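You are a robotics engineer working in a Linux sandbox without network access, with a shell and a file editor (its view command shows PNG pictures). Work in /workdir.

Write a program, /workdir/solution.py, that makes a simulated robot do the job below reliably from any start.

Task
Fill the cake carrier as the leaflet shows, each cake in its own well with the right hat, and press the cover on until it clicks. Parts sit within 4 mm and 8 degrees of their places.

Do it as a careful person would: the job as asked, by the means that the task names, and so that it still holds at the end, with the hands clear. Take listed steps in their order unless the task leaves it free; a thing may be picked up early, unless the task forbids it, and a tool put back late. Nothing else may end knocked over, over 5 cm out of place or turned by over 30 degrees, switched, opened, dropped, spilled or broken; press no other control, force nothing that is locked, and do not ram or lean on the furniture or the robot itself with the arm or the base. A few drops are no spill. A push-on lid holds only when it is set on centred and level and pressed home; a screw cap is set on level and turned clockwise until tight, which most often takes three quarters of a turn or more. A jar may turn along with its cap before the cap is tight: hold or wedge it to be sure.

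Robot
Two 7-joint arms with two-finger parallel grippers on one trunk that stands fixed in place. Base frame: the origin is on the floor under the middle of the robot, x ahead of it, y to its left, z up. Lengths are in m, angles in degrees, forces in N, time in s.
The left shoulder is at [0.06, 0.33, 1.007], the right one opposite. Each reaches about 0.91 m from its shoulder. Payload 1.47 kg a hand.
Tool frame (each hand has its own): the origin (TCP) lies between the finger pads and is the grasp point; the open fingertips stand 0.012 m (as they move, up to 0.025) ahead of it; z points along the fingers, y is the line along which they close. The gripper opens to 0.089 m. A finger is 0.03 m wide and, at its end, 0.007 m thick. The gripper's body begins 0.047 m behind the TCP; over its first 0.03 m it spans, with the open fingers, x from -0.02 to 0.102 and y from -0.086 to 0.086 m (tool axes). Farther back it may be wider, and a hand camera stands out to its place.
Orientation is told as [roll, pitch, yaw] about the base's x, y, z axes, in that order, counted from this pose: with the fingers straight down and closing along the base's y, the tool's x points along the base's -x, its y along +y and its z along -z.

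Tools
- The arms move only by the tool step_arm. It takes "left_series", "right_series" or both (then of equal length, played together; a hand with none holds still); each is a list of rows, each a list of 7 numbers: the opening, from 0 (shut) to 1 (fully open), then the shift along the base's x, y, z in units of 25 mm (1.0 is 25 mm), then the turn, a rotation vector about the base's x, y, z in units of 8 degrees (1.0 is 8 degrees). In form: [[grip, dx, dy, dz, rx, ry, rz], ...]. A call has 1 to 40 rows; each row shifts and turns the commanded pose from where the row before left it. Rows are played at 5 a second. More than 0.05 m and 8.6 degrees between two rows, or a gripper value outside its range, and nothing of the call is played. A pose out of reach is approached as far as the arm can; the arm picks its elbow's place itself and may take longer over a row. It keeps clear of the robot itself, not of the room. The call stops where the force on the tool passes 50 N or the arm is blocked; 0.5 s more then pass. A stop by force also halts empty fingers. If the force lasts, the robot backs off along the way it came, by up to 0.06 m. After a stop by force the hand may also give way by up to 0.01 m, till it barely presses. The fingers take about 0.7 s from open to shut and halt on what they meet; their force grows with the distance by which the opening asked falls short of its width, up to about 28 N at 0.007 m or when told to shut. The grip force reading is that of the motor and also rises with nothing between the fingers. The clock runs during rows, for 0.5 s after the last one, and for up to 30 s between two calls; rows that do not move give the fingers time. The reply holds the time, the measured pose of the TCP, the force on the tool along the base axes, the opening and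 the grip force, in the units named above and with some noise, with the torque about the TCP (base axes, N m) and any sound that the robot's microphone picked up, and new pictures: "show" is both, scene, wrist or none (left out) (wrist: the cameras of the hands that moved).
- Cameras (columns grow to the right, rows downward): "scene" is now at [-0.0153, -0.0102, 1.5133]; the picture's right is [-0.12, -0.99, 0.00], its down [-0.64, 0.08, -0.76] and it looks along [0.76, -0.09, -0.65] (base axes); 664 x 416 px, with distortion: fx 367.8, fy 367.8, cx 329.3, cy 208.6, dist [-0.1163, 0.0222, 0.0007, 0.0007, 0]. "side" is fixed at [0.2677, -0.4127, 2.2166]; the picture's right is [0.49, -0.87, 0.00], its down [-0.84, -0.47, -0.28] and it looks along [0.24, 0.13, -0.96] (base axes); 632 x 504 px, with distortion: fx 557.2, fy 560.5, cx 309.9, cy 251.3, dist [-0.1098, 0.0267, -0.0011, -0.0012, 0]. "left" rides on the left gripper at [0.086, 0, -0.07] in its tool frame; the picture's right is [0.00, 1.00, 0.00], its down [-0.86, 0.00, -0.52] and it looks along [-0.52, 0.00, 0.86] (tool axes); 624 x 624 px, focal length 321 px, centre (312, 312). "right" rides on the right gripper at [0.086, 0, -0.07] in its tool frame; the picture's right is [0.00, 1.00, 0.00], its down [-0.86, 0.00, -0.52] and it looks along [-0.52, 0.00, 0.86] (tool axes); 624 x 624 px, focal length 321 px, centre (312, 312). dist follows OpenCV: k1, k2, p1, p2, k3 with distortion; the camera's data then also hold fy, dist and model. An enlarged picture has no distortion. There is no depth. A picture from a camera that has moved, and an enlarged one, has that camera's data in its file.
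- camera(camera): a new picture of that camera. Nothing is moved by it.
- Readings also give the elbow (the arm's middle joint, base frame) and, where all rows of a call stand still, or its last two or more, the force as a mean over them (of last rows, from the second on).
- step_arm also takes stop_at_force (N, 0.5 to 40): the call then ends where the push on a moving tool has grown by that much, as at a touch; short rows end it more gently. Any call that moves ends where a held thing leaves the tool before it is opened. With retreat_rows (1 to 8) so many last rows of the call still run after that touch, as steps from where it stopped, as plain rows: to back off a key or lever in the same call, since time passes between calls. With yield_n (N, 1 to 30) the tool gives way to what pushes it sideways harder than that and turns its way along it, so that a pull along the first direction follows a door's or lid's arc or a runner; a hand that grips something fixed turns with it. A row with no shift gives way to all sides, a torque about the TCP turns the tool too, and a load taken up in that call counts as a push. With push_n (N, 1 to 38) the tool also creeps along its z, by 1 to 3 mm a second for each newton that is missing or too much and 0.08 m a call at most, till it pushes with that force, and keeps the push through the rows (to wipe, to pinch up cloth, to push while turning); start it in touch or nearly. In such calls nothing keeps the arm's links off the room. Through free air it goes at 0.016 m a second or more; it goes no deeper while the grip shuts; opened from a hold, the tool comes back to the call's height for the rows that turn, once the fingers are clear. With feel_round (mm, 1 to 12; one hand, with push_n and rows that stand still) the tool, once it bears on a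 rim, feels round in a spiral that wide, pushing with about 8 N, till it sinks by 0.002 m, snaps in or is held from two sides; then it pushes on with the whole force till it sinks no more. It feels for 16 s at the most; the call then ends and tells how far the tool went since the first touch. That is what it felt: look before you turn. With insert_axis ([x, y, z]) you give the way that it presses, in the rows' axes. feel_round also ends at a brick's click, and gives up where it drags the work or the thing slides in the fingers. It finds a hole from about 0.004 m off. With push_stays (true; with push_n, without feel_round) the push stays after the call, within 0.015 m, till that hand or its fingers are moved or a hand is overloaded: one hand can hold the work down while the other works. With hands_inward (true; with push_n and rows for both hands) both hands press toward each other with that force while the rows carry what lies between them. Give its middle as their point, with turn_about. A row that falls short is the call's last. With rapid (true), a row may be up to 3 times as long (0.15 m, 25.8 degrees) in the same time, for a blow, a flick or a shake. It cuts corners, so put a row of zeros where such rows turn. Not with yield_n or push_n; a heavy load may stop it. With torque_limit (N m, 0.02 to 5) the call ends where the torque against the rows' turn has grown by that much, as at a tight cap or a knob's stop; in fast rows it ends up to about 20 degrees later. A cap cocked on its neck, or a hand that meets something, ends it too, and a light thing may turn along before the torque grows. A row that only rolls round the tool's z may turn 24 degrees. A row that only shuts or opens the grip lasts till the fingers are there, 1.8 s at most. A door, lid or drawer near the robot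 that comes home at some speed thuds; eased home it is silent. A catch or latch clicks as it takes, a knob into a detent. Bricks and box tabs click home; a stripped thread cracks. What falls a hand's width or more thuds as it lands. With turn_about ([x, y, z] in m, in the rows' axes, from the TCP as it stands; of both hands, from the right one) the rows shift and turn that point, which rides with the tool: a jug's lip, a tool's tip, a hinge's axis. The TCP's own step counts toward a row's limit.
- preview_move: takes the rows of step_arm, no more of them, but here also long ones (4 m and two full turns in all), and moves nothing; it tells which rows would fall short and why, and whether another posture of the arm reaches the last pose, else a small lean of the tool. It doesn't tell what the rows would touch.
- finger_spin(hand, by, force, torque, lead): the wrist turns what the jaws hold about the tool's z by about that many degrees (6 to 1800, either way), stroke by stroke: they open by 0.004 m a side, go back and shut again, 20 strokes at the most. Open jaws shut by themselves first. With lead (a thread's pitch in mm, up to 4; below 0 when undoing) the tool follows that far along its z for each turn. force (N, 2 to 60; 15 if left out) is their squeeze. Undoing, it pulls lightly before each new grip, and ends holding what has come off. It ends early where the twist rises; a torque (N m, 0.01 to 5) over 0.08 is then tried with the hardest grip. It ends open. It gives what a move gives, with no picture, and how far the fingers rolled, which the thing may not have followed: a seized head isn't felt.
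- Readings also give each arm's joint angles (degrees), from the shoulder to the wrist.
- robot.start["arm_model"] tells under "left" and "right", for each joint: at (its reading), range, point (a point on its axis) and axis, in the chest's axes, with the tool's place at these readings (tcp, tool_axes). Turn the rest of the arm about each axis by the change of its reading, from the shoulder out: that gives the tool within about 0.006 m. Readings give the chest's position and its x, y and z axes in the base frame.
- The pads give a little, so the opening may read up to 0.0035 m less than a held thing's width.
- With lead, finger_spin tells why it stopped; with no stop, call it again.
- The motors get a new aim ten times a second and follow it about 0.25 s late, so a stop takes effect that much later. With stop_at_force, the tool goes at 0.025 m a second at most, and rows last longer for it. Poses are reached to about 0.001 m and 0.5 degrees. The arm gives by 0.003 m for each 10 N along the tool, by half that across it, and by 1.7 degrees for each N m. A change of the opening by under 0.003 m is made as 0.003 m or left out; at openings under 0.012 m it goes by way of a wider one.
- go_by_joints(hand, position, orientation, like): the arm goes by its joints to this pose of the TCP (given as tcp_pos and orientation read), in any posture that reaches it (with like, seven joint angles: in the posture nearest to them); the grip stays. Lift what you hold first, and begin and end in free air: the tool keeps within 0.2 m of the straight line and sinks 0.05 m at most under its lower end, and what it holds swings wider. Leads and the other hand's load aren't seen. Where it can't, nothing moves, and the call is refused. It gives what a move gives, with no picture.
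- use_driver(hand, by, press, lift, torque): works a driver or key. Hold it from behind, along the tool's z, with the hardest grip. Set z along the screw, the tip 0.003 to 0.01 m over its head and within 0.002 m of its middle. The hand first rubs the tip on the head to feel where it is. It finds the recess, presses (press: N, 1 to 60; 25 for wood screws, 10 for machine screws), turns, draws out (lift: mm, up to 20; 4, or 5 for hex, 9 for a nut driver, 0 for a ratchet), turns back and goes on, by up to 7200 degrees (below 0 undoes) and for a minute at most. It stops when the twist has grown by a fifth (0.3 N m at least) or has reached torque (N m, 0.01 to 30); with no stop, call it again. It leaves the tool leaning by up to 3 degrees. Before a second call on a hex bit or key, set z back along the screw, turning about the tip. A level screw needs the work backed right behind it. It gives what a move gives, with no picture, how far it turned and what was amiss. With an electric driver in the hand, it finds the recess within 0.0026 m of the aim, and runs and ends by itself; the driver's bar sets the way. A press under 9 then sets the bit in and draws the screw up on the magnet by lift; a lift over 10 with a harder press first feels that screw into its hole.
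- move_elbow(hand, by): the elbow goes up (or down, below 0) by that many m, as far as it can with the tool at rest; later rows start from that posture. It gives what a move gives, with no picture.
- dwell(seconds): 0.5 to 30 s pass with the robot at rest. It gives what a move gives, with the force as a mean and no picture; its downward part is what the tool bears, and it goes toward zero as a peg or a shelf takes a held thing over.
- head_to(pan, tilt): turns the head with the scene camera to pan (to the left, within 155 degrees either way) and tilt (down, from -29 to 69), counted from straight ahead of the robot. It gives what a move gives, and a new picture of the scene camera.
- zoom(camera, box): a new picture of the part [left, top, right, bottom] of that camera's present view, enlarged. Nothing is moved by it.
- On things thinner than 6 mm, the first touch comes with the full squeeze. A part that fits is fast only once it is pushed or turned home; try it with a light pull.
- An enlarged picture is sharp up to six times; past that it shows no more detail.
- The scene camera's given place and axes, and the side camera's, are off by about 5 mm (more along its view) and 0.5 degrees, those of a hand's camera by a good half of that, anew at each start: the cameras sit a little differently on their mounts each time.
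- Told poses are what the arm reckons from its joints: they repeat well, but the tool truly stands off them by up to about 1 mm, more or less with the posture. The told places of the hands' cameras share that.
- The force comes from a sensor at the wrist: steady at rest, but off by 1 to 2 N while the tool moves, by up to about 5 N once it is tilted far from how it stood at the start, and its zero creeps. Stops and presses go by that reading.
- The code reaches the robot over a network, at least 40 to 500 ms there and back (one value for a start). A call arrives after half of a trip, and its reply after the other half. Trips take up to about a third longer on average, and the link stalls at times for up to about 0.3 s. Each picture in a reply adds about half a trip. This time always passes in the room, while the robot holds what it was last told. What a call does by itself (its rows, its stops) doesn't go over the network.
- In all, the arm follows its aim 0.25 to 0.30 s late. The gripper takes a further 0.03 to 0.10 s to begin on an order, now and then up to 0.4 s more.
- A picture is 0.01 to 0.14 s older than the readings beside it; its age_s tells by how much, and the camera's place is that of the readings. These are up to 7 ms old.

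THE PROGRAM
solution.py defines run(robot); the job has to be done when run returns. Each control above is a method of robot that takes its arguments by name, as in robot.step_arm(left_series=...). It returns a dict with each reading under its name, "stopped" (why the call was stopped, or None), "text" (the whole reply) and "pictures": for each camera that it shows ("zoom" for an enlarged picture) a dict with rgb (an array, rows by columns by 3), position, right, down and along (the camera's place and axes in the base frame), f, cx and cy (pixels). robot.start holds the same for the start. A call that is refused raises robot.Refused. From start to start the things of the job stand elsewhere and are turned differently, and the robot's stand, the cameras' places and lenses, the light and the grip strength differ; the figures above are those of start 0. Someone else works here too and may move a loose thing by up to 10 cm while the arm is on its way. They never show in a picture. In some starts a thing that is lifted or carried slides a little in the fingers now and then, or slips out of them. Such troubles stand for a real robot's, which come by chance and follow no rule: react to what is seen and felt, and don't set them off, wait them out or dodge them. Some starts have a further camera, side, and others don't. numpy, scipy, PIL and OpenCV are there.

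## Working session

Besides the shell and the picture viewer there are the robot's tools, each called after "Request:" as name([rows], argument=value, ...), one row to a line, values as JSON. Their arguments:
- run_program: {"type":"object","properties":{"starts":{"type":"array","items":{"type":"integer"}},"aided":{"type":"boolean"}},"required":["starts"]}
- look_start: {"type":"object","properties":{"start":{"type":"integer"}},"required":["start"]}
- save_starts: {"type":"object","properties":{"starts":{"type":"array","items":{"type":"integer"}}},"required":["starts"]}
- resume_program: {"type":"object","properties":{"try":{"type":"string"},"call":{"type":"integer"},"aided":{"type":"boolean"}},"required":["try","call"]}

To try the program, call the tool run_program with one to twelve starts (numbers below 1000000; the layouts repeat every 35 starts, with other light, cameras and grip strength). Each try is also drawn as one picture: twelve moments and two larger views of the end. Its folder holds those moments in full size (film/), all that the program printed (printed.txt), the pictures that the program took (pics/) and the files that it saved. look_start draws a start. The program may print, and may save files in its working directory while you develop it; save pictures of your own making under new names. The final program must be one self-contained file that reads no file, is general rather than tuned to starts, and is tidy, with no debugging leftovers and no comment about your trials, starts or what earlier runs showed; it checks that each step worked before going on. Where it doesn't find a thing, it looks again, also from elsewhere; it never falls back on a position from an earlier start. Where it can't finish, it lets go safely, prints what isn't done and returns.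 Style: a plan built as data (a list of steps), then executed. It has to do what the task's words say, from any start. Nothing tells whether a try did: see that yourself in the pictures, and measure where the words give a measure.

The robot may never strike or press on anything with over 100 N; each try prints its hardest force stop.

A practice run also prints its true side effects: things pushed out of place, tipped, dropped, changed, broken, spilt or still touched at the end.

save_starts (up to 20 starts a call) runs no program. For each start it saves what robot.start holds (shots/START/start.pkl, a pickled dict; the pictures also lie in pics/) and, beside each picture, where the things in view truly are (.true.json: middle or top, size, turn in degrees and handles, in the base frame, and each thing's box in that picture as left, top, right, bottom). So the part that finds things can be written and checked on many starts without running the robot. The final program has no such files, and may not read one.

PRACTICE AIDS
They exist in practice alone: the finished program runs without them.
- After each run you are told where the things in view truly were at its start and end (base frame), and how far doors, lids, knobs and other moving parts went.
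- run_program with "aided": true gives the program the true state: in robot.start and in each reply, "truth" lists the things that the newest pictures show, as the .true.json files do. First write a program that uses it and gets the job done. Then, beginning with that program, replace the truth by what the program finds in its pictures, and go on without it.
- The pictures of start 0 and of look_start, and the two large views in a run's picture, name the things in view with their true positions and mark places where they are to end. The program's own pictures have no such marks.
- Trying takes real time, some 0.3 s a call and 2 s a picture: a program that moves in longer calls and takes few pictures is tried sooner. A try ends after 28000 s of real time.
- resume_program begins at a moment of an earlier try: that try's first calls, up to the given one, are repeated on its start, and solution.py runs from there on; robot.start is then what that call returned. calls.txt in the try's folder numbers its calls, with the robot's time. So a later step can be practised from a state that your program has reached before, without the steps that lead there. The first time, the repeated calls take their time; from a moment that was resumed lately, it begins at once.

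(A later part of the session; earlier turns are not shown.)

```bash
cd /workdir && cat src/e_room.py
```

```text
# ---------------------------------------------------------------- planning grips

@dataclass(eq=False)
class Grip:
    """The tool's pose in a thing's frame, the openings that go with it and how far it may be rolled."""
    pose: np.ndarray
    width: float
    squeeze: float
    approach: float
    release: float
    roll: float
    cost: float

    def balls(self, placing):
        return np.vstack([hand_balls(self.width), hand_balls(self.release if placing else self.approach)])

    def poses(self, thing, place, placing, eased=False):
        """The tool poses that have this grip on the thing at a place, from above and clear of the deck."""
        poses, balls = place.pose @ symmetries(thing.shape.turns or 36) @ self.pose, self.balls(placing)
        poses = poses[(np.abs(poses[:, 2, 1]) < np.sin(np.radians(self.roll))) & (poses[:, 2, 2] < -0.08)]
        lacking = place.deck - (apply(poses, balls[:, :3])[..., 2] - balls[:, 3]).min(1)
        poses[:, 2, 3] += np.maximum(lacking, 0)
        return poses[lacking < 0.0003 + (max(place.sink + 0.003, 0.008 * placing) if eased else place.sink)]


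def grips(height, jaws, leans, slides=(0.0,), depths=(0.006,), yaw=0, skew=0, cost=0.0, flip=False):
    """Grips on a point of the thing's axis that lies slide off the pads' middle and depth behind their tips.

    leans maps each lean to its cost; later slides and depths cost more than earlier ones.
    With flip, each also comes with the camera on the other side.
    """
    return [Grip(shift(z=height) @ turn(X, skew) @ tool(yaw, lean) @ shift(-slide, 0, depth - tip_ahead(jaws[0]))
                 @ turn(Z, half_turn), *jaws, cost + extra + 0.12 * i + 0.2 * j)
            for lean, extra in leans.items() for i, slide in enumerate(slides) for j, depth in enumerate(depths)
            for half_turn in (0, 180)[:1 + flip]]


# The width held; the openings to squeeze, to approach and to let go; the greatest roll.
TAB_ENDS = (0.06, 0, 0.08, 0.075, 30)
TAB_FACES = (0.013, 0, 0.04, 0.03, 30)
HANDLE = (0.016, 0, 0.046, 0.04, 45)
HANDLE_ASKEW = (0.018, 0, 0.046, 0.04, 65)
CAKE = (0.045, 0.043, 0.066, 0.06, 13)
BAND = (0.024, 0.018, 0.038, 0.036, 25)
BAND_TIGHT = (0.024, 0.018, 0.032, 0.032, 35)
CONE = (0.015, 0.008, 0.028, 0.026, 35)
PICK = (0.003, 0, 0.012, 0.012, 45)
BLOCK = (0.05, 0, 0.075, 0.07, 5)
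SHUT = (0, 0, 0, 0, 5)
# Grips that cost this much serve only to fetch a thing out of a place where no other grip gets at it.
AWKWARD = 6
GRIPS = {
    "insert": grips(0.034, TAB_ENDS, {10: 0, 25: 0, 35: 0.05, 45: 0.2}, yaw=90)
    + grips(0.034, TAB_FACES, {0: 0, 20: 0, 35: 0.05, 45: 0.2}),
    "cover": grips(0.136, HANDLE, {0: 0, 15: 0.1, 30: 0.4, 45: 1.2, 58: AWKWARD, 68: AWKWARD})
    + [grip for skew in (-56, -47, -36, -25, 25, 36, 47, 56) for grip in grips(
        0.136, HANDLE_ASKEW, {0: 0, 25: 0.2, 45: 0.5}, depths=(0.008,), skew=skew, cost=AWKWARD + abs(skew) / 20)],
    "cake": grips(0.029, CAKE, {10: 0, 25: 0, 35: 0.1, 45: 0.3, 70: 1}, (-0.002, -0.007), (0.006, 0.004)),
    "hat": grips(0.0045, BAND, {66: 0, 72: 0, 78: 0.05}, (-0.004, -0.007, -0.01), (0.004, 0.002))
    + grips(0.0065, BAND, {60: 0.2, 72: 0}, (-0.012,), (0.004,), cost=0.3)
    + grips(0.0045, BAND, {92: 0, 105: 0, 120: 0.1, 135: 0.3}, (0.0, 0.008), (0.005, 0.0025), flip=True)
    + grips(0.0045, BAND, {92: 0, 105: 0}, (-0.01,), (0.003,), cost=0.3, flip=True)
    + grips(0.023, CONE, {60: 0, 90: 0, 110: 0}, (-0.013,), (0.004,), cost=2, flip=True)
    + grips(-0.009, PICK, {92: 0, 105: 0, 120: 0.1, 135: 0.2}, (0.009,), (0.006, 0.003), cost=2, flip=True)
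    + grips(0.0045, BAND_TIGHT, dict.fromkeys(range(45, 140, 15), 0), (0, 0.008, -0.008, 0.013, -0.013), (0.002,),
            cost=AWKWARD, flip=True),
    "block": [replace(grip, pose=shift(x) @ grip.pose) for x in (0, -0.04, 0.04, -0.07, 0.07) for yaw in (0, 180)
              for grip in grips(0.014, BLOCK, {0: 0, 30: 0.1, 50: 0.3}, yaw=yaw, cost=15 * abs(x))],
}
PRESSES = grips(0, SHUT, {15: 0, 35: 0, 55: 0.2}, (-0.015,), (0,))
# What a hand keeps clear of the other one when both are at work.
BERTH = 0.022
COVER_RISE = 0.115


@dataclass
class Reach:
    """A hand at a thing: the tool's pose, and the arm's posture when it hovers above that."""
    hand: Hand
    grip: Grip
    pose: np.ndarray
    posture: np.ndarray
    cost: float
    helper: "Reach" = None


@dataclass
class Place:
    """Where a thing is or is to go: the fingers stay above the deck and may let it sink the last bit."""
    pose: np.ndarray
    deck: float = TABLE_Z
    sink: float = 0.0
    host: Thing = None
    rise: float = 0.08


@dataclass
class Room:
    """The table with the things on it, and the ways to take hold of them."""
    hands: list
    table: np.ndarray = None
    things: list = field(default_factory=list)
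    tried: list = field(default_factory=list)
    kept_free: list = field(default_factory=list)
    found: set = field(default_factory=set)

    def partner(self, hand):
        return next(one for one in self.hands if one is not hand)

    def boxes(self, hand, height=0.0, partner=None):
        """The table, barred up to a height above it, the wall, the trunk and the other arm (at home or as given).

        Until the tall things are found, all the room that they may take is barred too.
        """
        other = self.partner(hand)
        boxes = [(self.table @ shift(0.375, 0, -0.1), (0.375, 0.6, 0.1 + height), 0),
                 (self.table @ shift(0, 1.114, 0), (2, 0.5, 2), 0),
                 (shift(-0.3, 0, 0.6), (0.46, 0.5, 0.16), 0), (shift(-0.15, 0, 1), (0, 0, 0.6), 0.05)]
        boxes += partner or other.boxes(other.home, FULL_WIDTH, 0.045)
        tall = {"cover": (self.table @ shift(0.375, 0, 0), (0.375, 0.6, 0.18), 0),
                "leaflet": (self.table @ shift(0.62, 0.15, 0), (0.22, 0.4, 0.35), 0)}
        return boxes + [part for kind, part in tall.items() if kind not in self.found]

    def others(self, *skip):
        return [part for thing in self.things if thing not in skip for part in thing.boxes()]

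    def reach(self, hand, thing, grip, place, placing, like=None, partner=None):
        """The best way for a hand to have this grip on the thing at a place.

        With like, an earlier choice is brought up to date: the tool keeps about that turn and the margins are eased.
        """
        leeway = 0.0 if like is None else 0.0015
        poses, balls = grip.poses(thing, place, placing, like is not None), grip.balls(placing)
        poses = poses[norm(apply(poses, [-Arm.HAND * Z])[:, 0] - hand.shoulder) < 0.72]
        turned = np.zeros(len(poses)) if like is None else angle(poses, like)
        poses, turned = poses[turned < 16], turned[turned < 16]
        best = Reach(hand, grip, None, None, np.inf)
        if not len(poses):
            return best
        boxes = self.boxes(hand, partner=partner) + self.others(thing, place.host)
        boxes += place.host.boxes()[1:] if place.host else []
        near, points = Solids(boxes[1:]), apply(poses, balls[:, :3])
        gaps = np.min([near.gap(points + Z * lift, balls[:, 3]) for lift in (0, 0.012, 0.03, 0.055)], 0)
        outward = unit((poses[:, :3, 3] - hand.shoulder) * (1, 1, 0))
        costs = 2 * np.exp(-np.abs(gaps) / 0.003) + 3 * poses[:, 2, 1] ** 2 + grip.cost + turned / 30
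        costs += 4 * max(-hand.side * place.pose[1, 3] - 0.12, 0)
        sights = unit(place.pose[:3, 3] - apply(poses, [CAMERA_AT])[:, 0] - Z * place.rise)
        costs += 8 * np.maximum(sights @ place.pose[:3, 2] - 0.75, 0) * (not placing)
        order = np.argsort(costs - (poses[:, :3, 2] * outward).sum(1) - 0.2 * (poses[:, :3, 0] * outward).sum(1))
        solids, tried = Solids(boxes), 0
        for k in order[gaps[order] > 0.0012 - leeway][:8]:
            low, strain = hand.posture(poses[k], balls, solids, bare=True)
            if low is not None:
                high, more = hand.posture(shift(z=place.rise) @ poses[k], balls, solids, low, 1.0, bare=True)
                cost = costs[k] + (strain + more) / 2
                if cost < best.cost:
                    best = Reach(hand, grip, poses[k], high, cost)
                tried += high is not None
            if tried == 2:
                break
        return best

    def reaches(self, thing, place, placing, dearest=AWKWARD):
        """All that is feasible of the hands and grips, cheapest first; what was tried before costs more."""
        found = [self.reach(hand, thing, grip, place, placing)
                 for hand in self.hands for grip in GRIPS[thing.kind] if grip.cost < dearest]
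        for one, old in itertools.product(found, self.tried):
            one.cost += (one.hand is old.hand) * (0.1 + 0.3 * np.exp(-angle(one.grip.pose, old.grip.pose) / 20))
        return sorted((one for one in found if one.cost < np.inf), key=lambda one: one.cost)

    def holder(self, thing):
        """The block, if the thing is a hat that sticks in it."""
        for block in self.things:
            if (thing.kind, block.kind) == ("hat", "block") and tilt(thing.pose) < 25:
                if (np.abs((inverse(block.pose) @ thing.pose)[:3, 3]) < (0.14, 0.025, 0.045)).all():
                    return block
        return None

    def helper(self, thing, pull):
        """The best way for the other hand to hold the block down while a hat is pulled out of it."""
        block, hand = self.holder(thing), self.partner(pull.hand)
        puller = pull.hand.boxes(pull.posture, pull.grip.approach, BERTH, Place.rise)
        hole, options = (inverse(block.pose) @ thing.pose)[0, 3], []
        for offset, grip in itertools.product((-0.1, -0.075, -0.055, 0.055, 0.075, 0.1), PRESSES):
            beyond = 0.14 - np.sign(offset) * (hole + offset)
            if beyond > 0.8 * abs(offset):
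                place = Place(block.pose @ shift(hole + offset, 0, BLOCK_TOP), TABLE_Z + BLOCK_TOP, 0.003, block)
                options.append(self.reach(hand, Thing("hat"), grip, place, False, partner=puller))
                options[-1].cost += abs(offset) / beyond
        return min(options, key=lambda one: one.cost)

    def site(self, thing):
        block = self.holder(thing)
        if block:
            return Place(thing.pose, TABLE_Z + BLOCK_TOP + 0.001, 0.002, block)
        covers = thing.kind == "cover" and any(other.kind == "base" and thing.is_over(other) for other in self.things)
        return Place(thing.pose, rise=COVER_RISE if covers else Place.rise)

    def picks(self, thing, dearest=AWKWARD):
        """The ways to pick a thing up, cheapest first; a wedged hat takes a grip on its band and a helper."""
        picks = self.reaches(thing, self.site(thing), False, dearest)
        if not (thing.wedged and self.holder(thing)):
            return picks
        pulls = [replace(one, helper=self.helper(thing, one)) for one in varied(picks) if one.grip.width == BAND[0]]
        for one in pulls:
            one.cost += one.helper.cost / 2
        return sorted((one for one in pulls if one.cost < np.inf), key=lambda one: one.cost)

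    def move(self, thing, pose):
        """Take note that a thing has come to another pose, with what sticks in it."""
        for rider in [one for one in self.things if self.holder(one) is thing]:
            rider.pose = pose @ inverse(thing.pose) @ rider.pose
        thing.pose = pose

    def without(self, absent):
        return replace(self, things=[thing for thing in self.things if thing not in absent])

    def effort(self, thing, goal, dearest):
        """The least cost of taking a thing up plus that of setting it down at the goal, whatever the grips."""
        ends = [self.picks(thing, dearest)] + ([self.reaches(thing, goal, True)] if goal else [])
        return sum(reaches[0].cost if reaches else np.inf for reaches in ends)

    def clearing(self, thing, goal, movable):
        """One of the movable things and a spot for it that help to get a thing to its goal, or two Nones."""
        absent = sorted(movable, key=lambda one: (one.kind != "block", -norm(one.middle - thing.middle)))
        dearest = AWKWARD if self.without(absent).effort(thing, goal, AWKWARD) < np.inf else np.inf
        for other in list(absent):
            rest = [one for one in absent if one is not other]
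            if self.without(rest).effort(thing, goal, dearest) < np.inf:
                absent = rest
        if self.without(absent).effort(thing, goal, dearest) == np.inf:
            return None, None
        between = np.mean([hand.shoulder for hand in self.hands], 0) + 0.42 * X
        for other in reversed(absent):
            room, home, options = self.without([one for one in absent if one is not other]), other.pose, []
            picks = varied(self.picks(other) or self.picks(other, np.inf))
            for spot in self.spots(other, between if other is self.holder(thing) else other.middle)[:1000]:
                cost = min((self.reach(one.hand, other, one.grip, spot, True).cost for one in picks), default=np.inf)
                if cost < np.inf:
                    self.move(other, spot.pose)
                    cost += room.effort(thing, goal, dearest)
                    self.move(other, home)
                options += [(cost, spot)] * int(cost < np.inf)
                if len(options) == 8:
                    break
            if options:
                return other, min(options, key=lambda option: option[0])[1]
        return None, None

    def hampers(self, coming, thing):
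        """Whether something that is yet to come would meet a thing on its way down, or leave no grip for it."""
        balls = carried(thing.pose, thing.balls())
        if Solids(coming.boxes()).gap(balls[:, :3] - np.outer((0, 0.015, 0.03), Z)[:, None], balls[:, 3]).min() < 0.001:
            return True
        if norm(coming.middle - thing.middle) > 0.16 or self.holder(thing):
            return False
        return not replace(self, things=self.things + [coming]).picks(thing) and bool(self.transfer(thing, None)[1])

    def spots(self, thing, towards):
        """Free places on the bare table, those with room round them and near a point first."""
        rest, balls = thing.shape.rests[0][0], thing.balls()
        rest = rest if thing.kind == "hat" else np.eye(4)
        centres = apply(self.table, grid(np.arange(0.07, 0.6, 0.04), np.arange(-0.52, 0.5, 0.04), 0))
        yaws = [0] if thing.kind == "cake" else np.arange(0, 360 / max(thing.shape.turns, 1), 30)
        poses = np.array([planar(x, y, yaw) @ rest for x, y, _ in centres for yaw in yaws])
        points = apply(poses, balls[:, :3])
        gaps = Solids(self.others(thing) + self.kept_free).gap(points, balls[:, 3])
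        on_table = np.abs(apply(inverse(self.table), points.reshape(-1, 3)) - (0.375, 0, 0)) < (0.355, 0.58, 1)
        fine = (gaps > 0.01) & on_table.reshape(len(poses), -1).all(1)
        order = np.argsort(norm(poses[:, :2, 3] - towards[:2]) - 6 * gaps)
        sink = 0.008 if thing.kind == "hat" else 0.002
        return [Place(poses[k], sink=sink) for k in order[fine[order]]]

    def viewpoint(self, point, distance, leans, earlier=()):
        """The hand and the posture that have a camera on a point most easily, from another side than earlier views."""
        options = [(np.inf, None, None)]
        for hand in self.hands:
            solids = Solids(self.boxes(hand, 0.1) + self.others())
            for (rank, lean), aside in itertools.product(enumerate(leans), (0, 25, -25)):
                yaw = heading(point - hand.shoulder) + aside
                place = point + apply(turn(Z, yaw) @ turn(Y, -lean - 8), [Z * distance])[0]
                if all(unit(place - point) @ unit(view.eye - point) < 0.95 for view in earlier):
                    posture, cost = hand.posture(camera_pose(place, yaw, lean), hand_balls(FULL_WIDTH), solids)
                    options.append((cost + rank + 0.3 * hand.parked, hand, posture))
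        return min(options, key=lambda option: option[0])[1:]

    def transfer(self, thing, goal):
        """How to pick a thing up and where to put it: (cost, reach, place), at the goal or at a spot on the way."""
        easy = self.best_transfer(thing, goal, AWKWARD)
        return easy if easy[1] else self.best_transfer(thing, goal, np.inf)

    def best_transfer(self, thing, goal, dearest):
        picks = self.picks(thing, dearest)
        if not picks:
            return np.inf, None, None
        finals = self.reaches(thing, goal, True) if goal else []
        options = [(pick.cost + final.cost, pick, goal) for pick in picks for final in finals
                   if (pick.hand, pick.grip) == (final.hand, final.grip)]
        direct = min(options, key=lambda option: option[0], default=(np.inf, None, None))
        if direct[0] < 5 or (goal and not finals):
            return direct
        options, spots = [direct], self.spots(thing, (goal.pose if goal else thing.pose)[:3, 3])
        for k, spot in enumerate(spots[:1000]):
            if not k:
                picks = varied(pick for pick in picks if len(pick.grip.poses(thing, spot, True)))
                finals = varied(final for final in finals if len(final.grip.poses(thing, Place(spot.pose), False)))
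            onward = min((final.cost + self.reach(final.hand, thing, final.grip, Place(spot.pose), False).cost
                          for final in finals), default=np.inf if goal else 0)
            if onward < 7 and picks:
                cost, pick = min(((pick.cost + self.reach(pick.hand, thing, pick.grip, spot, True).cost, pick)
                                  for pick in picks), key=lambda option: option[0])
                if cost < np.inf:
                    options.append((2 + onward + cost / 2, pick, spot))
            if len(options) > 6:
                break
        return min(options, key=lambda option: option[0])


def varied(reaches):
    """The cheapest of each hand and turn of the grip among reaches sorted by cost."""
    kinds = {}
    for one in reaches:
        kinds.setdefault((one.hand, *np.round(one.grip.pose[:3, :3], 2).ravel()), one)
    return list(kinds.values())[:8]
```

```bash
cd /workdir && cat src/f_job.py
```

```text
# ---------------------------------------------------------------- the job

# Where the cameras survey the table from: the hand, the place along the table and the lean. The first two are homes.
STATIONS = (("right", -0.42, 12), ("left", 0.38, 0), ("left", 0.1, 15), ("right", -0.17, -5))
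# The least share of its edges by which a thing counts as found, and by which a known one counts as still there.
SEEN = {"base": 0.35, "insert": 0.35, "cover": 0.41, "block": 0.3, "sheet": 0.2, "leaflet": 0.3, "cake": 0.5, "hat": 0.5}
SEEN_AGAIN = 0.35
# The share from which a part needs no closer look.
SURE = {"insert": 0.65, "cover": 0.55, "cake": 0.7, "hat": 0.7}
TOUCH = {"insert": 6, "cover": 6, "block": 6, "cake": 3, "hat": 2.5}
# To draw a wedged hat out: the forces on the block and on the hat, and the opening that grips it.
HOLD_DOWN, PULL, PULL_SQUEEZE = 33, 15, 0.012
# For each kind on its seat: the height that the fingers stay above, how far it may sink, and the hovering height.
SEATING = {"insert": (0.022, 0, 0.08), "cake": (0.023, 0, 0.08), "hat": (0.0505, 0.008, 0.08),
           "cover": (0, 0, COVER_RISE)}
# The opening at which the camera sees enough between the fingers.
PEEP = 0.038
IN_HAND_SLACK = (0.004, 0.0005, 0.004, 1.5, 8, 1.5)
# Ways in which a thing may have swung or slid in the fingers.
SWAYS = [np.eye(4), shift(z=0.006), shift(x=-0.006)]
SWAYS += [turn(axis, way * degrees) for degrees in range(6, 31, 6) for axis in (X, Y) for way in (1, -1)]
SEATED_SLACK = (0.004, 0.004, 0.001, 1, 1, 1)
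FREE_SLACK = (0.006, 0.006, 0.012, 12, 12, 12)
# So many tries in a row may bring the job no further before it is given up.
TRIES = 6


@dataclass(eq=False)
class Step:
    """A part to be set on its seat, which is given in the frame of an earlier step's part."""
    kind: str
    colour: str = ""
    host: "Step" = None
    seat: np.ndarray = None
    thing: Thing = None

    def __str__(self):
        return f"{self.colour} {self.kind}".strip()

    @property
    def place(self):
        deck, sink, rise = SEATING[self.kind]
        return Place(self.host.thing.pose @ self.seat, TABLE_Z + deck, sink, self.host.thing, rise)


def make_plan(base, recipe, left, right):
    """The leaflet's steps; far wells come first, so that no hand reaches over what is already in place."""
    wells = apply(base.pose, WELLS)
    first = Step("base", thing=base)
    insert = Step("insert", host=first, seat=shift(z=FLOOR))
    cakes = [Step("cake", flavour, insert, shift(*well)) for well, (flavour, _) in zip(WELLS, recipe)]
    hats = [Step("hat", colour, cake, shift(z=CAKE_TOP)) for cake, (_, colour) in zip(cakes, recipe)]
    return [first, insert, *(cakes[i] for i in np.argsort(-norm(wells - left))),
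            *(hats[i] for i in np.argsort(-norm(wells - right))), Step("cover", host=first, seat=shift(z=FLOOR))]


@dataclass
class Load:
    """What a hand holds, and where it came from."""
    hand: Hand
    thing: Thing
    grip: Grip
    origin: Place


class Job:
    def __init__(self, robot):
        self.robot = robot
        self.hands = {}
        for name in ("left", "right"):
            self.hands[name] = Hand(robot, name, self.hands)
        self.room = Room(list(self.hands.values()))
        self.plan, self.views, self.earlier, self.load = [], [], [], None
        self.base = self.block_home = None
        self.chance = np.random.default_rng(0)

    # ---- moving about

    def partner_boxes(self, hand):
        other = self.room.partner(hand)
        return other.boxes(other.joints, other.opening, BERTH)

    def swing(self, hand, posture, opening):
        """Bring an arm to a posture through free air; the fingers close before it and open after it."""
        if hand.pose[2, 3] < TABLE_Z + 0.07:
            hand.lift(shift(z=Place.rise) @ hand.aim)
        hand.grip(min(hand.opening, opening))
        balls, thing = hand_balls(hand.opening), None
        if self.load and self.load.hand is hand:
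            thing, grip = self.load.thing, self.load.grip
            balls = np.vstack([hand_balls(grip.width), carried(inverse(grip.pose), thing.balls())])
        solids = Solids(self.room.boxes(hand, 0.055, self.partner_boxes(hand)) + self.room.others(thing))
        for via in hand.route(hand.joints, posture, balls, solids):
            hand.go(via)
        hand.grip(opening)

    def park(self, hand):
        if not hand.parked:
            self.swing(hand, hand.home, FULL_WIDTH)

    def travel(self, hand, posture, opening=FULL_WIDTH):
        self.park(self.room.partner(hand))
        self.swing(hand, posture, opening)

    # ---- looking

    def inspect(self, point, radius, distance, leans=(0, 15, 30, -25, 40), earlier=()):
        hand, posture = self.room.viewpoint(point, distance, leans, earlier)
        if posture is None:
            return None
        self.travel(hand, posture)
        return hand.zoom(point, radius)

    def sees(self, thing, *views, slack=None):
        """Measure a known thing anew, with what may lie before it masked out; tells whether it is there."""
        views = [view.copy() for view in views]
        for view, other in itertools.product(views, self.room.things):
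            opaque = not other.shape.turns or (self.load and other is self.load.thing and other.kind != "cover")
            nearer = norm(other.middle - view.eye) < norm(thing.middle - view.eye) - 0.005
            if other is not thing and opaque and (nearer or other.middle[2] > thing.middle[2] - 0.003):
                view.hide(other.hull())
        before = thing.pose
        seen = thing.measure(views, slack) > SEEN_AGAIN
        thing.pose = thing.pose if seen else before
        return seen

    def close_up(self, hand, thing):
        return hand.zoom(thing.middle, thing.radius + 0.015)

    def find_table(self):
        picture = self.robot.start["pictures"]["scene"]
        for pan, down in ((0, 45), (-15, 50), (15, 40), (0, 55)):
            table, score = find_table(View(picture, wood_gains(picture)))
            if score > 0.4:
                return table
            picture = self.robot.head_to(pan=pan, tilt=down)["pictures"]["scene"]
        raise Trouble("the table is not to be seen")

    def overview(self):
        """Pictures of the whole table, from a little elsewhere each time."""
        room, pictures = self.room, []
        room.table = self.find_table() if room.table is None else room.table
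        self.earlier = (self.loose() + self.earlier)[:40]
        room.things, room.kept_free, room.found = [], [], set()
        for k, (name, y, lean) in enumerate(STATIONS):
            hand, at = self.hands[name], np.array([0.15, y, 0.47])
            if self.views and k > 1:
                at += self.chance.uniform((-0.06, -0.12, -0.03), (0.06, 0.08, 0.03))
            at = np.maximum(apply(room.table, [at])[0], (0.42, -9, 0))
            poses = [camera_pose(at, heading(room.table[:, 0]) + aside, lean) for aside in (0, 12, -12)]
            options = [hand.posture(pose, hand_balls(FULL_WIDTH), Solids(room.boxes(hand))) for pose in poses]
            posture = min(options, key=lambda option: option[1])[0]
            if posture is not None:
                self.travel(hand, posture)
                hand.home = posture if k < 2 else hand.home
                pictures.append((hand, hand.picture()))
        if not self.views:
            for name, hand in self.hands.items():
                hand.calibrate([self.robot.start["pictures"][name]] + [one for h, one in pictures if h is hand])
        self.views = [hand.view(picture) for hand, picture in pictures]

    def guesses(self, part, count):
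        """Where things like a part may be: as all pictures show it, as it was before, as single pictures show it."""
        area = apply(self.room.table, [[0.3, 0, 0]])[0], (0.4, 0.66)
        yield from find(self.views, part, *area, count)
        if part.kind in SEATING:
            yield from (part.at(one.pose) for one in self.earlier if one.is_a(part))
            singles = [one for view in self.views for one in find([view], part, *area, count + 2)]
            yield from sorted(singles, key=lambda one: -one.share)

    def look_closer(self, guess):
        """What near pictures show at a guess. It takes two unless the thing plainly lies on the table."""
        big, views = bool(guess.shape.turns), []
        area = guess.middle, (0.1, 0.1) if big else (0.045, 0.045)

        def look():
            view = self.inspect(guess.middle, *((0.25, 0.36) if big else (0.085, 0.25)), earlier=views)
            if view:
                for known in filter(guess.is_a, self.room.things):
                    view.hide(known.hull())
                views.append(view)
            return view

        if not look():
            return []
        found = find(views, guess, *area, 2)
        found = [thing for thing in found if thing.share > SURE[thing.kind] and not self.over_base(thing)]
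        if not found:
            look()
            found = self.fallen(guess, views, area)
        return [self.check_wedged(thing, views) for thing in found]

    def fallen(self, part, views, area):
        """The thing like a part that the pictures show best, however it lies, as a list of one or none."""
        odd = [(score, part.at(pose)) for score, pose in part.candidates(views, *area, 2, part.odd_rests())[:24]]
        seen = [(score, thing) for score, thing in odd if self.sees(thing, *views, slack=FREE_SLACK)]
        return [thing for _, thing in sorted(seen, key=lambda one: -one[1].share - one[0] / 5)[:1]]

    def check_wedged(self, thing, views):
        """A hat that sticks in the block beside the holes is wedged."""
        block = self.room.holder(thing)
        if block:
            self.sees(block, *views)
            thing.wedged = norm((apply(block.pose, BLOCK_HOLES) - thing.pose[:3, 3])[:, :2]).min() > 0.0016
        return thing

    def over_base(self, thing):
        return self.base is not None and thing.is_over(self.base)

    def search(self, kind, colour="", count=1):
        """Add so many loose things of a kind to the room; hats and parts that look doubtful get a closer look."""
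        part, found, tried = Thing(kind, colour), [], []
        known = [thing for thing in self.room.things if thing.is_a(part)]

        def apart(thing, others, distance):
            return all(norm(thing.middle - other.middle) > distance for other in others)

        for guess in self.guesses(part, count + len(known)):
            if not apart(guess, known + found + tried, 0.03):
                continue
            tried.append(guess)
            doubtful = kind in SURE and (guess.share < SURE[kind] or tilt(guess.pose) > 12 or self.over_base(guess))
            for thing in self.look_closer(guess) if doubtful or kind == "hat" else [guess]:
                if len(found) < count and thing.share > SEEN[kind] and apart(thing, known + found, 0.02):
                    self.room.things.append(thing)
                    self.room.found.add(kind)
                    found.append(thing)
            if len(found) == count or len(tried) == count + 6:
                break
        return found

    def require(self, kind, colour="", count=1):
        found = self.search(kind, colour, count)
        if len(found) < count:
            raise Trouble(f"no {Thing(kind, colour)} is to be seen")
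        return found[0]

    def read_recipe(self, leaflet):
        plan_at = (leaflet.pose @ LEAFLET_PLAN)[:3, 3]
        for distance in (0.35, 0.28, 0.42):
            view = self.inspect(plan_at, 0.1, distance, (40, 25))
            recipe = read_leaflet(view, leaflet) if view else None
            if recipe:
                return recipe
        raise Trouble("the leaflet cannot be read")

    def survey(self):
        """Find everything, make the plan if there is none yet, and see which of its steps are done."""
        self.overview()
        leaflet = self.require("leaflet")
        for block in [self.require("block")] if self.block_home else self.search("block"):
            align(block, next((one for one in self.earlier if one.kind == "block"), block).pose)
        self.search("sheet")
        cover = self.require("cover")
        if self.over_base(cover):
            self.room.things += [step.thing for step in self.plan if step.thing]
            self.set_aside(cover)
            return self.survey()
        self.base = self.require("base")
        for view in self.views:
            view.hide(apply(leaflet.pose @ LEAFLET_SHEET, grid((-0.21, 0.21), (0.015, 0.297), 0)))
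        if not self.plan:
            shoulders = (hand.shoulder for hand in self.hands.values())
            self.plan = make_plan(self.base, self.read_recipe(leaflet), *shoulders)
        self.plan[0].thing = align(self.base, self.plan[0].thing.pose)
        for step in self.done():
            step.thing.pose = step.place.pose
            self.room.things.append(step.thing)
        self.views.append(self.review())
        wanted = [(step.kind, step.colour) for step in self.undone()[:-1]]
        for part in dict.fromkeys(wanted):
            self.require(*part, wanted.count(part))

    def review(self):
        """Look into the carrier from above: a step counts as done if its part is on its seat. Gives the picture."""
        view = self.inspect(self.base.middle, 0.17, 0.28)
        if not view or not self.sees(self.base, view):
            raise Trouble("the base is not where it was")
        for step in self.plan[1:-1]:
            thing, least = step.thing or Thing(step.kind, step.colour), 0 if step.thing else SURE[step.kind]
            self.room.things = [other for other in self.room.things if other is not thing]
            step.thing = None
            if step.host.thing and self.seated(thing, step, view) and thing.share > least:
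                step.thing = thing
                self.room.things.append(thing)
        return view

    def seated(self, thing, step, view):
        thing.pose = seat = step.place.pose
        fine = self.sees(thing, view, slack=SEATED_SLACK if thing.kind == "cake" else None)
        off = thing.pose[:3, 3] - seat[:3, 3]
        fine = fine and norm(off[:2]) < 0.004 and abs(off[2]) < 0.005 and tilt(thing.pose) < 8
        if fine:
            thing.pose = planar(*thing.pose[:2, 3], heading(thing.pose[:, 0]), seat[2, 3])
        return fine

    # ---- handling

    def pick(self, thing, goal):
        """Take a thing up; gives where to put it: at the goal, or at a spot from which it can be taken there."""
        for _ in range(5):
            _, rough, place = self.room.transfer(thing, goal)
            if not rough:
                self.make_room(thing, goal)
                continue
            self.room.tried.append(rough)
            self.travel(rough.hand, rough.posture, rough.grip.approach)
            take = self.draw_out if rough.helper else self.seize
            if take(thing, rough):
                rough.hand.lift(shift(z=self.load.origin.rise) @ rough.hand.aim)
                return place
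        raise Trouble(f"there is no way to take the {thing}")

    def seize(self, thing, rough):
        """From above a thing, measure it, go down and grip it; tells whether the chosen way was still free."""
        hand, grip = rough.hand, rough.grip
        spread = carried(hand.pose, hand_balls(PEEP))
        if hand.opening < PEEP and Solids(self.room.others(thing)).gap(spread[None, :, :3], spread[:, 3])[0] > 0.003:
            hand.grip(PEEP)
        if not self.sees(thing, self.close_up(hand, thing)):
            raise Trouble(f"the {thing} is not where it was")
        hand.grip(grip.approach)
        site = self.room.site(thing)
        origin = Place(thing.pose, sink=0.002, rise=site.rise)
        fine = self.room.reach(hand, thing, grip, site, False, rough.pose, self.partner_boxes(hand))
        if fine.cost == np.inf or norm(fine.pose[:3, 3] - rough.pose[:3, 3]) > 0.012:
            return False
        above = shift(z=origin.rise) @ fine.pose
        hand.line(above)
        if hand.lower(fine.pose, max(TOUCH[thing.kind], 3)) > 0.003:
            hand.lift(above)
            return False
        hand.grip(grip.squeeze)
        self.load = Load(hand, thing, grip, origin)
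        if thing.kind == "block":
            self.block_home = self.block_home or origin
        if not self.holding() or abs(hand.read("width") - grip.width) > 0.004:
            self.release(above)
            raise Trouble(f"the grip on the {thing} missed")
        return True

    def hold_down(self, block, press):
        """Bear on the block with shut fingers."""
        hand = press.hand
        self.block_home = self.block_home or Place(block.pose, sink=0.002)
        self.swing(hand, press.posture, 0)
        hand.line(shift(z=Place.rise) @ press.pose, rest=2)
        if abs(hand.lower(shift(z=-0.01) @ press.pose, 4) - 0.01) > 0.005:
            raise Trouble(f"the {block} is not where it was")
        hand.bear_down(HOLD_DOWN)

    def draw_out(self, hat, rough):
        """Ease a wedged hat out of the block with a gentle, steady pull, gripping it anew as it comes."""
        hand = rough.hand
        self.hold_down(self.room.holder(hat), rough.helper)
        for _ in range(12):
            if not self.seize(hat, rough):
                return False
            hand.grip(PULL_SQUEEZE)
            start, idle = hand.pose, hand.read("contact_force")[2]
            for _ in range(10):
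                rough.helper.hand.bear_down(HOLD_DOWN)
                hand.bear(idle - PULL)
                if not self.holding():
                    break
                if hand.pose[2, 3] > start[2, 3] + 0.018:
                    return True
            hand.line(hand.pose, 0.004)
            self.release(shift(z=Place.rise) @ start)
        raise Trouble(f"the {hat} does not come out of the block")

    def carry(self, thing, goal):
        """Take a thing up with a grip that can set it down at the goal, by way of other spots if need be."""
        self.clear(thing, goal)
        for _ in range(3):
            place = self.pick(thing, goal)
            if place is goal:
                return
            self.release(self.set_down(place))
        raise Trouble(f"no grip takes the {thing} to its place")

    def bring(self, thing, goal):
        self.carry(thing, goal)
        self.release(self.set_down(goal))

    def set_aside(self, thing):
        self.room.kept_free.append((shift(*self.base.middle), (0, 0, 0), 0.18))
        self.release(self.set_down(self.pick(thing, None)))
        self.room.kept_free = []

    def dig_out(self, stray):
        """Take a part out of the carrier that doesn't belong there, after those that leave the fingers no room."""
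        while not self.room.transfer(stray, None)[1]:
            done = sorted(self.done(), key=lambda step: norm((step.thing.middle - stray.middle)[:2]))
            topmost = (step for step in done if step.colour and not any(other.host is step for other in done))
            step = next((step for step in topmost if self.room.transfer(step.thing, None)[1]), None)
            if not step:
                break
            neighbour, step.thing = step.thing, None
            self.set_aside(neighbour)
        self.set_aside(stray)

    def make_room(self, thing, goal):
        """Move what keeps the hands from a thing or its goal; that may be the block in which it is wedged."""
        other, spot = self.room.clearing(thing, goal, [one for one in self.loose() if one is not thing and one.kind in GRIPS])
        if not spot:
            raise Trouble(f"there is no way to take the {thing}")
        self.bring(other, spot)

    def holding(self):
        hand, grip = self.load.hand, self.load.grip

        def felt():
            return hand.read("width") > max(grip.squeeze + 0.0004, 0.0015) and hand.read("finger_force") > 1

        for _ in range(2):
            if not felt():
                hand.line(hand.aim, rest=3)
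        return felt()

    def check_hold(self):
        if not self.holding():
            raise Trouble(f"the {self.load.thing} slipped out of the fingers")

    def release(self, above):
        hand, grip = self.load.hand, self.load.grip
        self.load = None
        hand.grip(grip.release)
        hand.lift(above)

    def measure_hold(self):
        """See how the held thing really lies in the fingers."""
        load = self.load
        thing = load.thing
        thing.pose = load.hand.pose @ inverse(load.grip.pose)
        view = self.close_up(load.hand, thing)
        self.check_hold()
        across = load.grip.pose[:3, 1]
        squashed = frame(np.eye(3) - thing.shape.squash * np.outer(across, across))
        pinch, fits = shift(z=tip_ahead(load.grip.width) - 0.005), []
        for sway in SWAYS:
            pose = view.tool @ pinch @ sway @ inverse(load.grip.pose @ pinch) @ squashed
            for reach in (0.008, 0.003):
                pose, share = fit([view], thing.shape.edges, pose, IN_HAND_SLACK, np.geomspace(reach, 0.001, 4),
                                  view.tool[:3, :3])
            fits.append((share + 0.05 * (not fits), pose))
            if share > 0.6:
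                break
        share, pose = max(fits, key=lambda one: one[0])
        if share > SEEN_AGAIN:
            thing.pose, thing.share = pose @ inverse(squashed), share
            load.grip = replace(load.grip, pose=inverse(thing.pose) @ view.tool)
        return share > SEEN_AGAIN

    def set_down(self, place):
        """Lower the held thing onto a place, or onto the seat of a step; gives the pose to withdraw to."""
        load, step = self.load, place if isinstance(place, Step) else None
        hand, thing = load.hand, load.thing
        place = step.place if step else place
        rough = None
        for _ in range(5):
            self.check_hold()
            if not rough:
                rough = self.room.reach(hand, thing, load.grip, place, True)
                if rough.cost == np.inf:
                    break
                self.travel(hand, rough.posture, hand.opening)
            if not self.measure_hold() and step:
                raise Trouble(f"the {thing} is not to be seen in the fingers")
            if step:
                self.check_host(hand, place.host)
                place = step.place
            fine = self.room.reach(hand, thing, load.grip, place, True, rough.pose)
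            if fine.cost == np.inf:
                rough = None
                continue
            above = shift(z=place.rise) @ fine.pose
            hand.line(above)
            self.check_hold()
            short = hand.lower(fine.pose, TOUCH[thing.kind])
            self.check_hold()
            if short < (0.004 if step else 0.008):
                thing.pose = load.origin.pose
                self.room.move(thing, place.pose)
                return above
            hand.lift(above)
        raise Trouble(f"the {thing} does not go into its place")

    def check_host(self, hand, host):
        """Measure what the held thing is to be set on; the other hand looks where the insert hides the base."""
        if self.load.thing.kind == "insert":
            twin = host.at(host.pose)
            there = self.sees(twin, self.close_up(self.room.partner(hand), twin))
            there = there and norm(twin.middle - host.middle) < 0.008 and angle(twin.pose, host.pose) < 3
        else:
            there = self.sees(host, self.close_up(hand, host), slack=LEVEL_SLACK)
        if not there:
            raise Trouble(f"the {host} is not where it was")

    def press(self):
        """Press the held cover down until it clicks."""
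        hand = self.load.hand
        for force in (30, 36, 40):
            hand.line(shift(z=-0.045) @ hand.aim, 0.002, stop_at_force=force)
            if "snap" in hand.reply["text"]:
                return True
        return False

    def clear(self, thing, place):
        """Set aside the parts that lie where a thing is to go, or that it would shut in."""
        coming = thing.at(place.pose)
        for other in self.loose():
            if other is not thing and other.kind in SEATING and self.room.hampers(coming, other):
                self.room.kept_free = coming.boxes()
                self.set_aside(other)

    def loose(self):
        placed = [step.thing for step in self.plan]
        return [thing for thing in self.room.things if thing not in placed]

    def do(self, step):
        choice = [thing for thing in self.loose() if thing.is_a(step)]
        thing = min(choice, key=lambda one: self.room.transfer(one, step.place)[0]) if choice[1:] else choice[0]
        self.carry(thing, step.place)
        hand, above = self.load.hand, self.set_down(step)
        if step.kind == "cover" and self.press():
            step.thing = thing
        self.release(above)
        if step.kind != "cover" and self.seated(thing, step, self.close_up(hand, thing)):
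            step.thing = thing
        if not step.thing:
            raise Trouble(f"the {thing} does not sit right")
        self.room.tried = []

    def put_block_back(self):
        for block in (thing for thing in self.room.things if thing.kind == "block" and self.block_home):
            off = inverse(self.block_home.pose) @ block.pose
            if norm(off[:3, 3]) > 0.02 or angle(off, np.eye(4)) > 10:
                self.bring(block, self.block_home)

    def check_cover(self):
        """Glance at the loose cover: it is tall enough to be in the arms' way if it has been moved."""
        for cover in (thing for thing in self.loose() if thing.kind == "cover"):
            hand = min(self.hands.values(), key=lambda one: norm(one.tool_pose(one.home)[:3, 3] - cover.middle))
            self.park(hand)
            if not self.sees(cover, self.close_up(hand, cover)):
                raise Trouble("the cover is not where it was")

    def done(self):
        return [step for step in self.plan[1:] if step.thing]

    def undone(self):
        return [step for step in self.plan if not step.thing]

    def work(self):
        self.survey()
        for thing in self.loose():
            if thing.colour and self.over_base(thing):
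                self.dig_out(thing)
        for step in self.undone():
            if step.kind == "cover":
                self.put_block_back()
                self.review()
                if self.undone() != [step]:
                    raise Trouble(f"the {self.undone()[0]} has left its place")
            self.do(step)
            self.check_cover()

    def let_go(self):
        """Put down what is held, where it came from or wherever there is room, and bring both arms home."""
        if self.load and self.holding():
            load = self.load
            places = [load.origin] + self.room.spots(load.thing, load.origin.pose[:3, 3])[:300]
            places = (place for place in places
                      if self.room.reach(load.hand, load.thing, load.grip, place, True).cost < np.inf)
            for place in itertools.islice(places, 3):
                try:
                    self.release(self.set_down(place))
                    break
                except Trouble as trouble:
                    print(trouble)
        if self.load:
            hand = self.load.hand
            above = shift(z=max(TABLE_Z + 0.12 - hand.pose[2, 3], 0)) @ hand.pose
            if self.holding():
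                hand.line(shift(z=-0.25) @ hand.pose, 0.002, stop_at_force=3)
            self.earlier.insert(0, self.load.thing.at(planar(*hand.pose[:2, 3], 0)))
            self.release(above)
        for hand in sorted(self.hands.values(), key=lambda hand: hand.parked):
            self.park(hand)


def align(thing, like):
    """The thing, which looks the same from both ends, told by the pose that is nearer to an earlier one."""
    poses = thing.pose @ symmetries(2)
    thing.pose = poses[angle(poses, like).argmin()]
    return thing


def run(robot):
    job, fewest, tries = Job(robot), np.inf, 0
    while fewest and tries < TRIES:
        for task in (job.work, job.let_go):
            try:
                task()
            except Trouble as trouble:
                print(trouble)
        tries += 1
        if job.plan and len(job.undone()) < fewest:
            fewest, tries = len(job.undone()), 0
    if fewest:
        print("Not in place:", ", ".join(map(str, job.undone())) or "everything")
    else:
        print("The carrier is filled and its cover has clicked home.")
```

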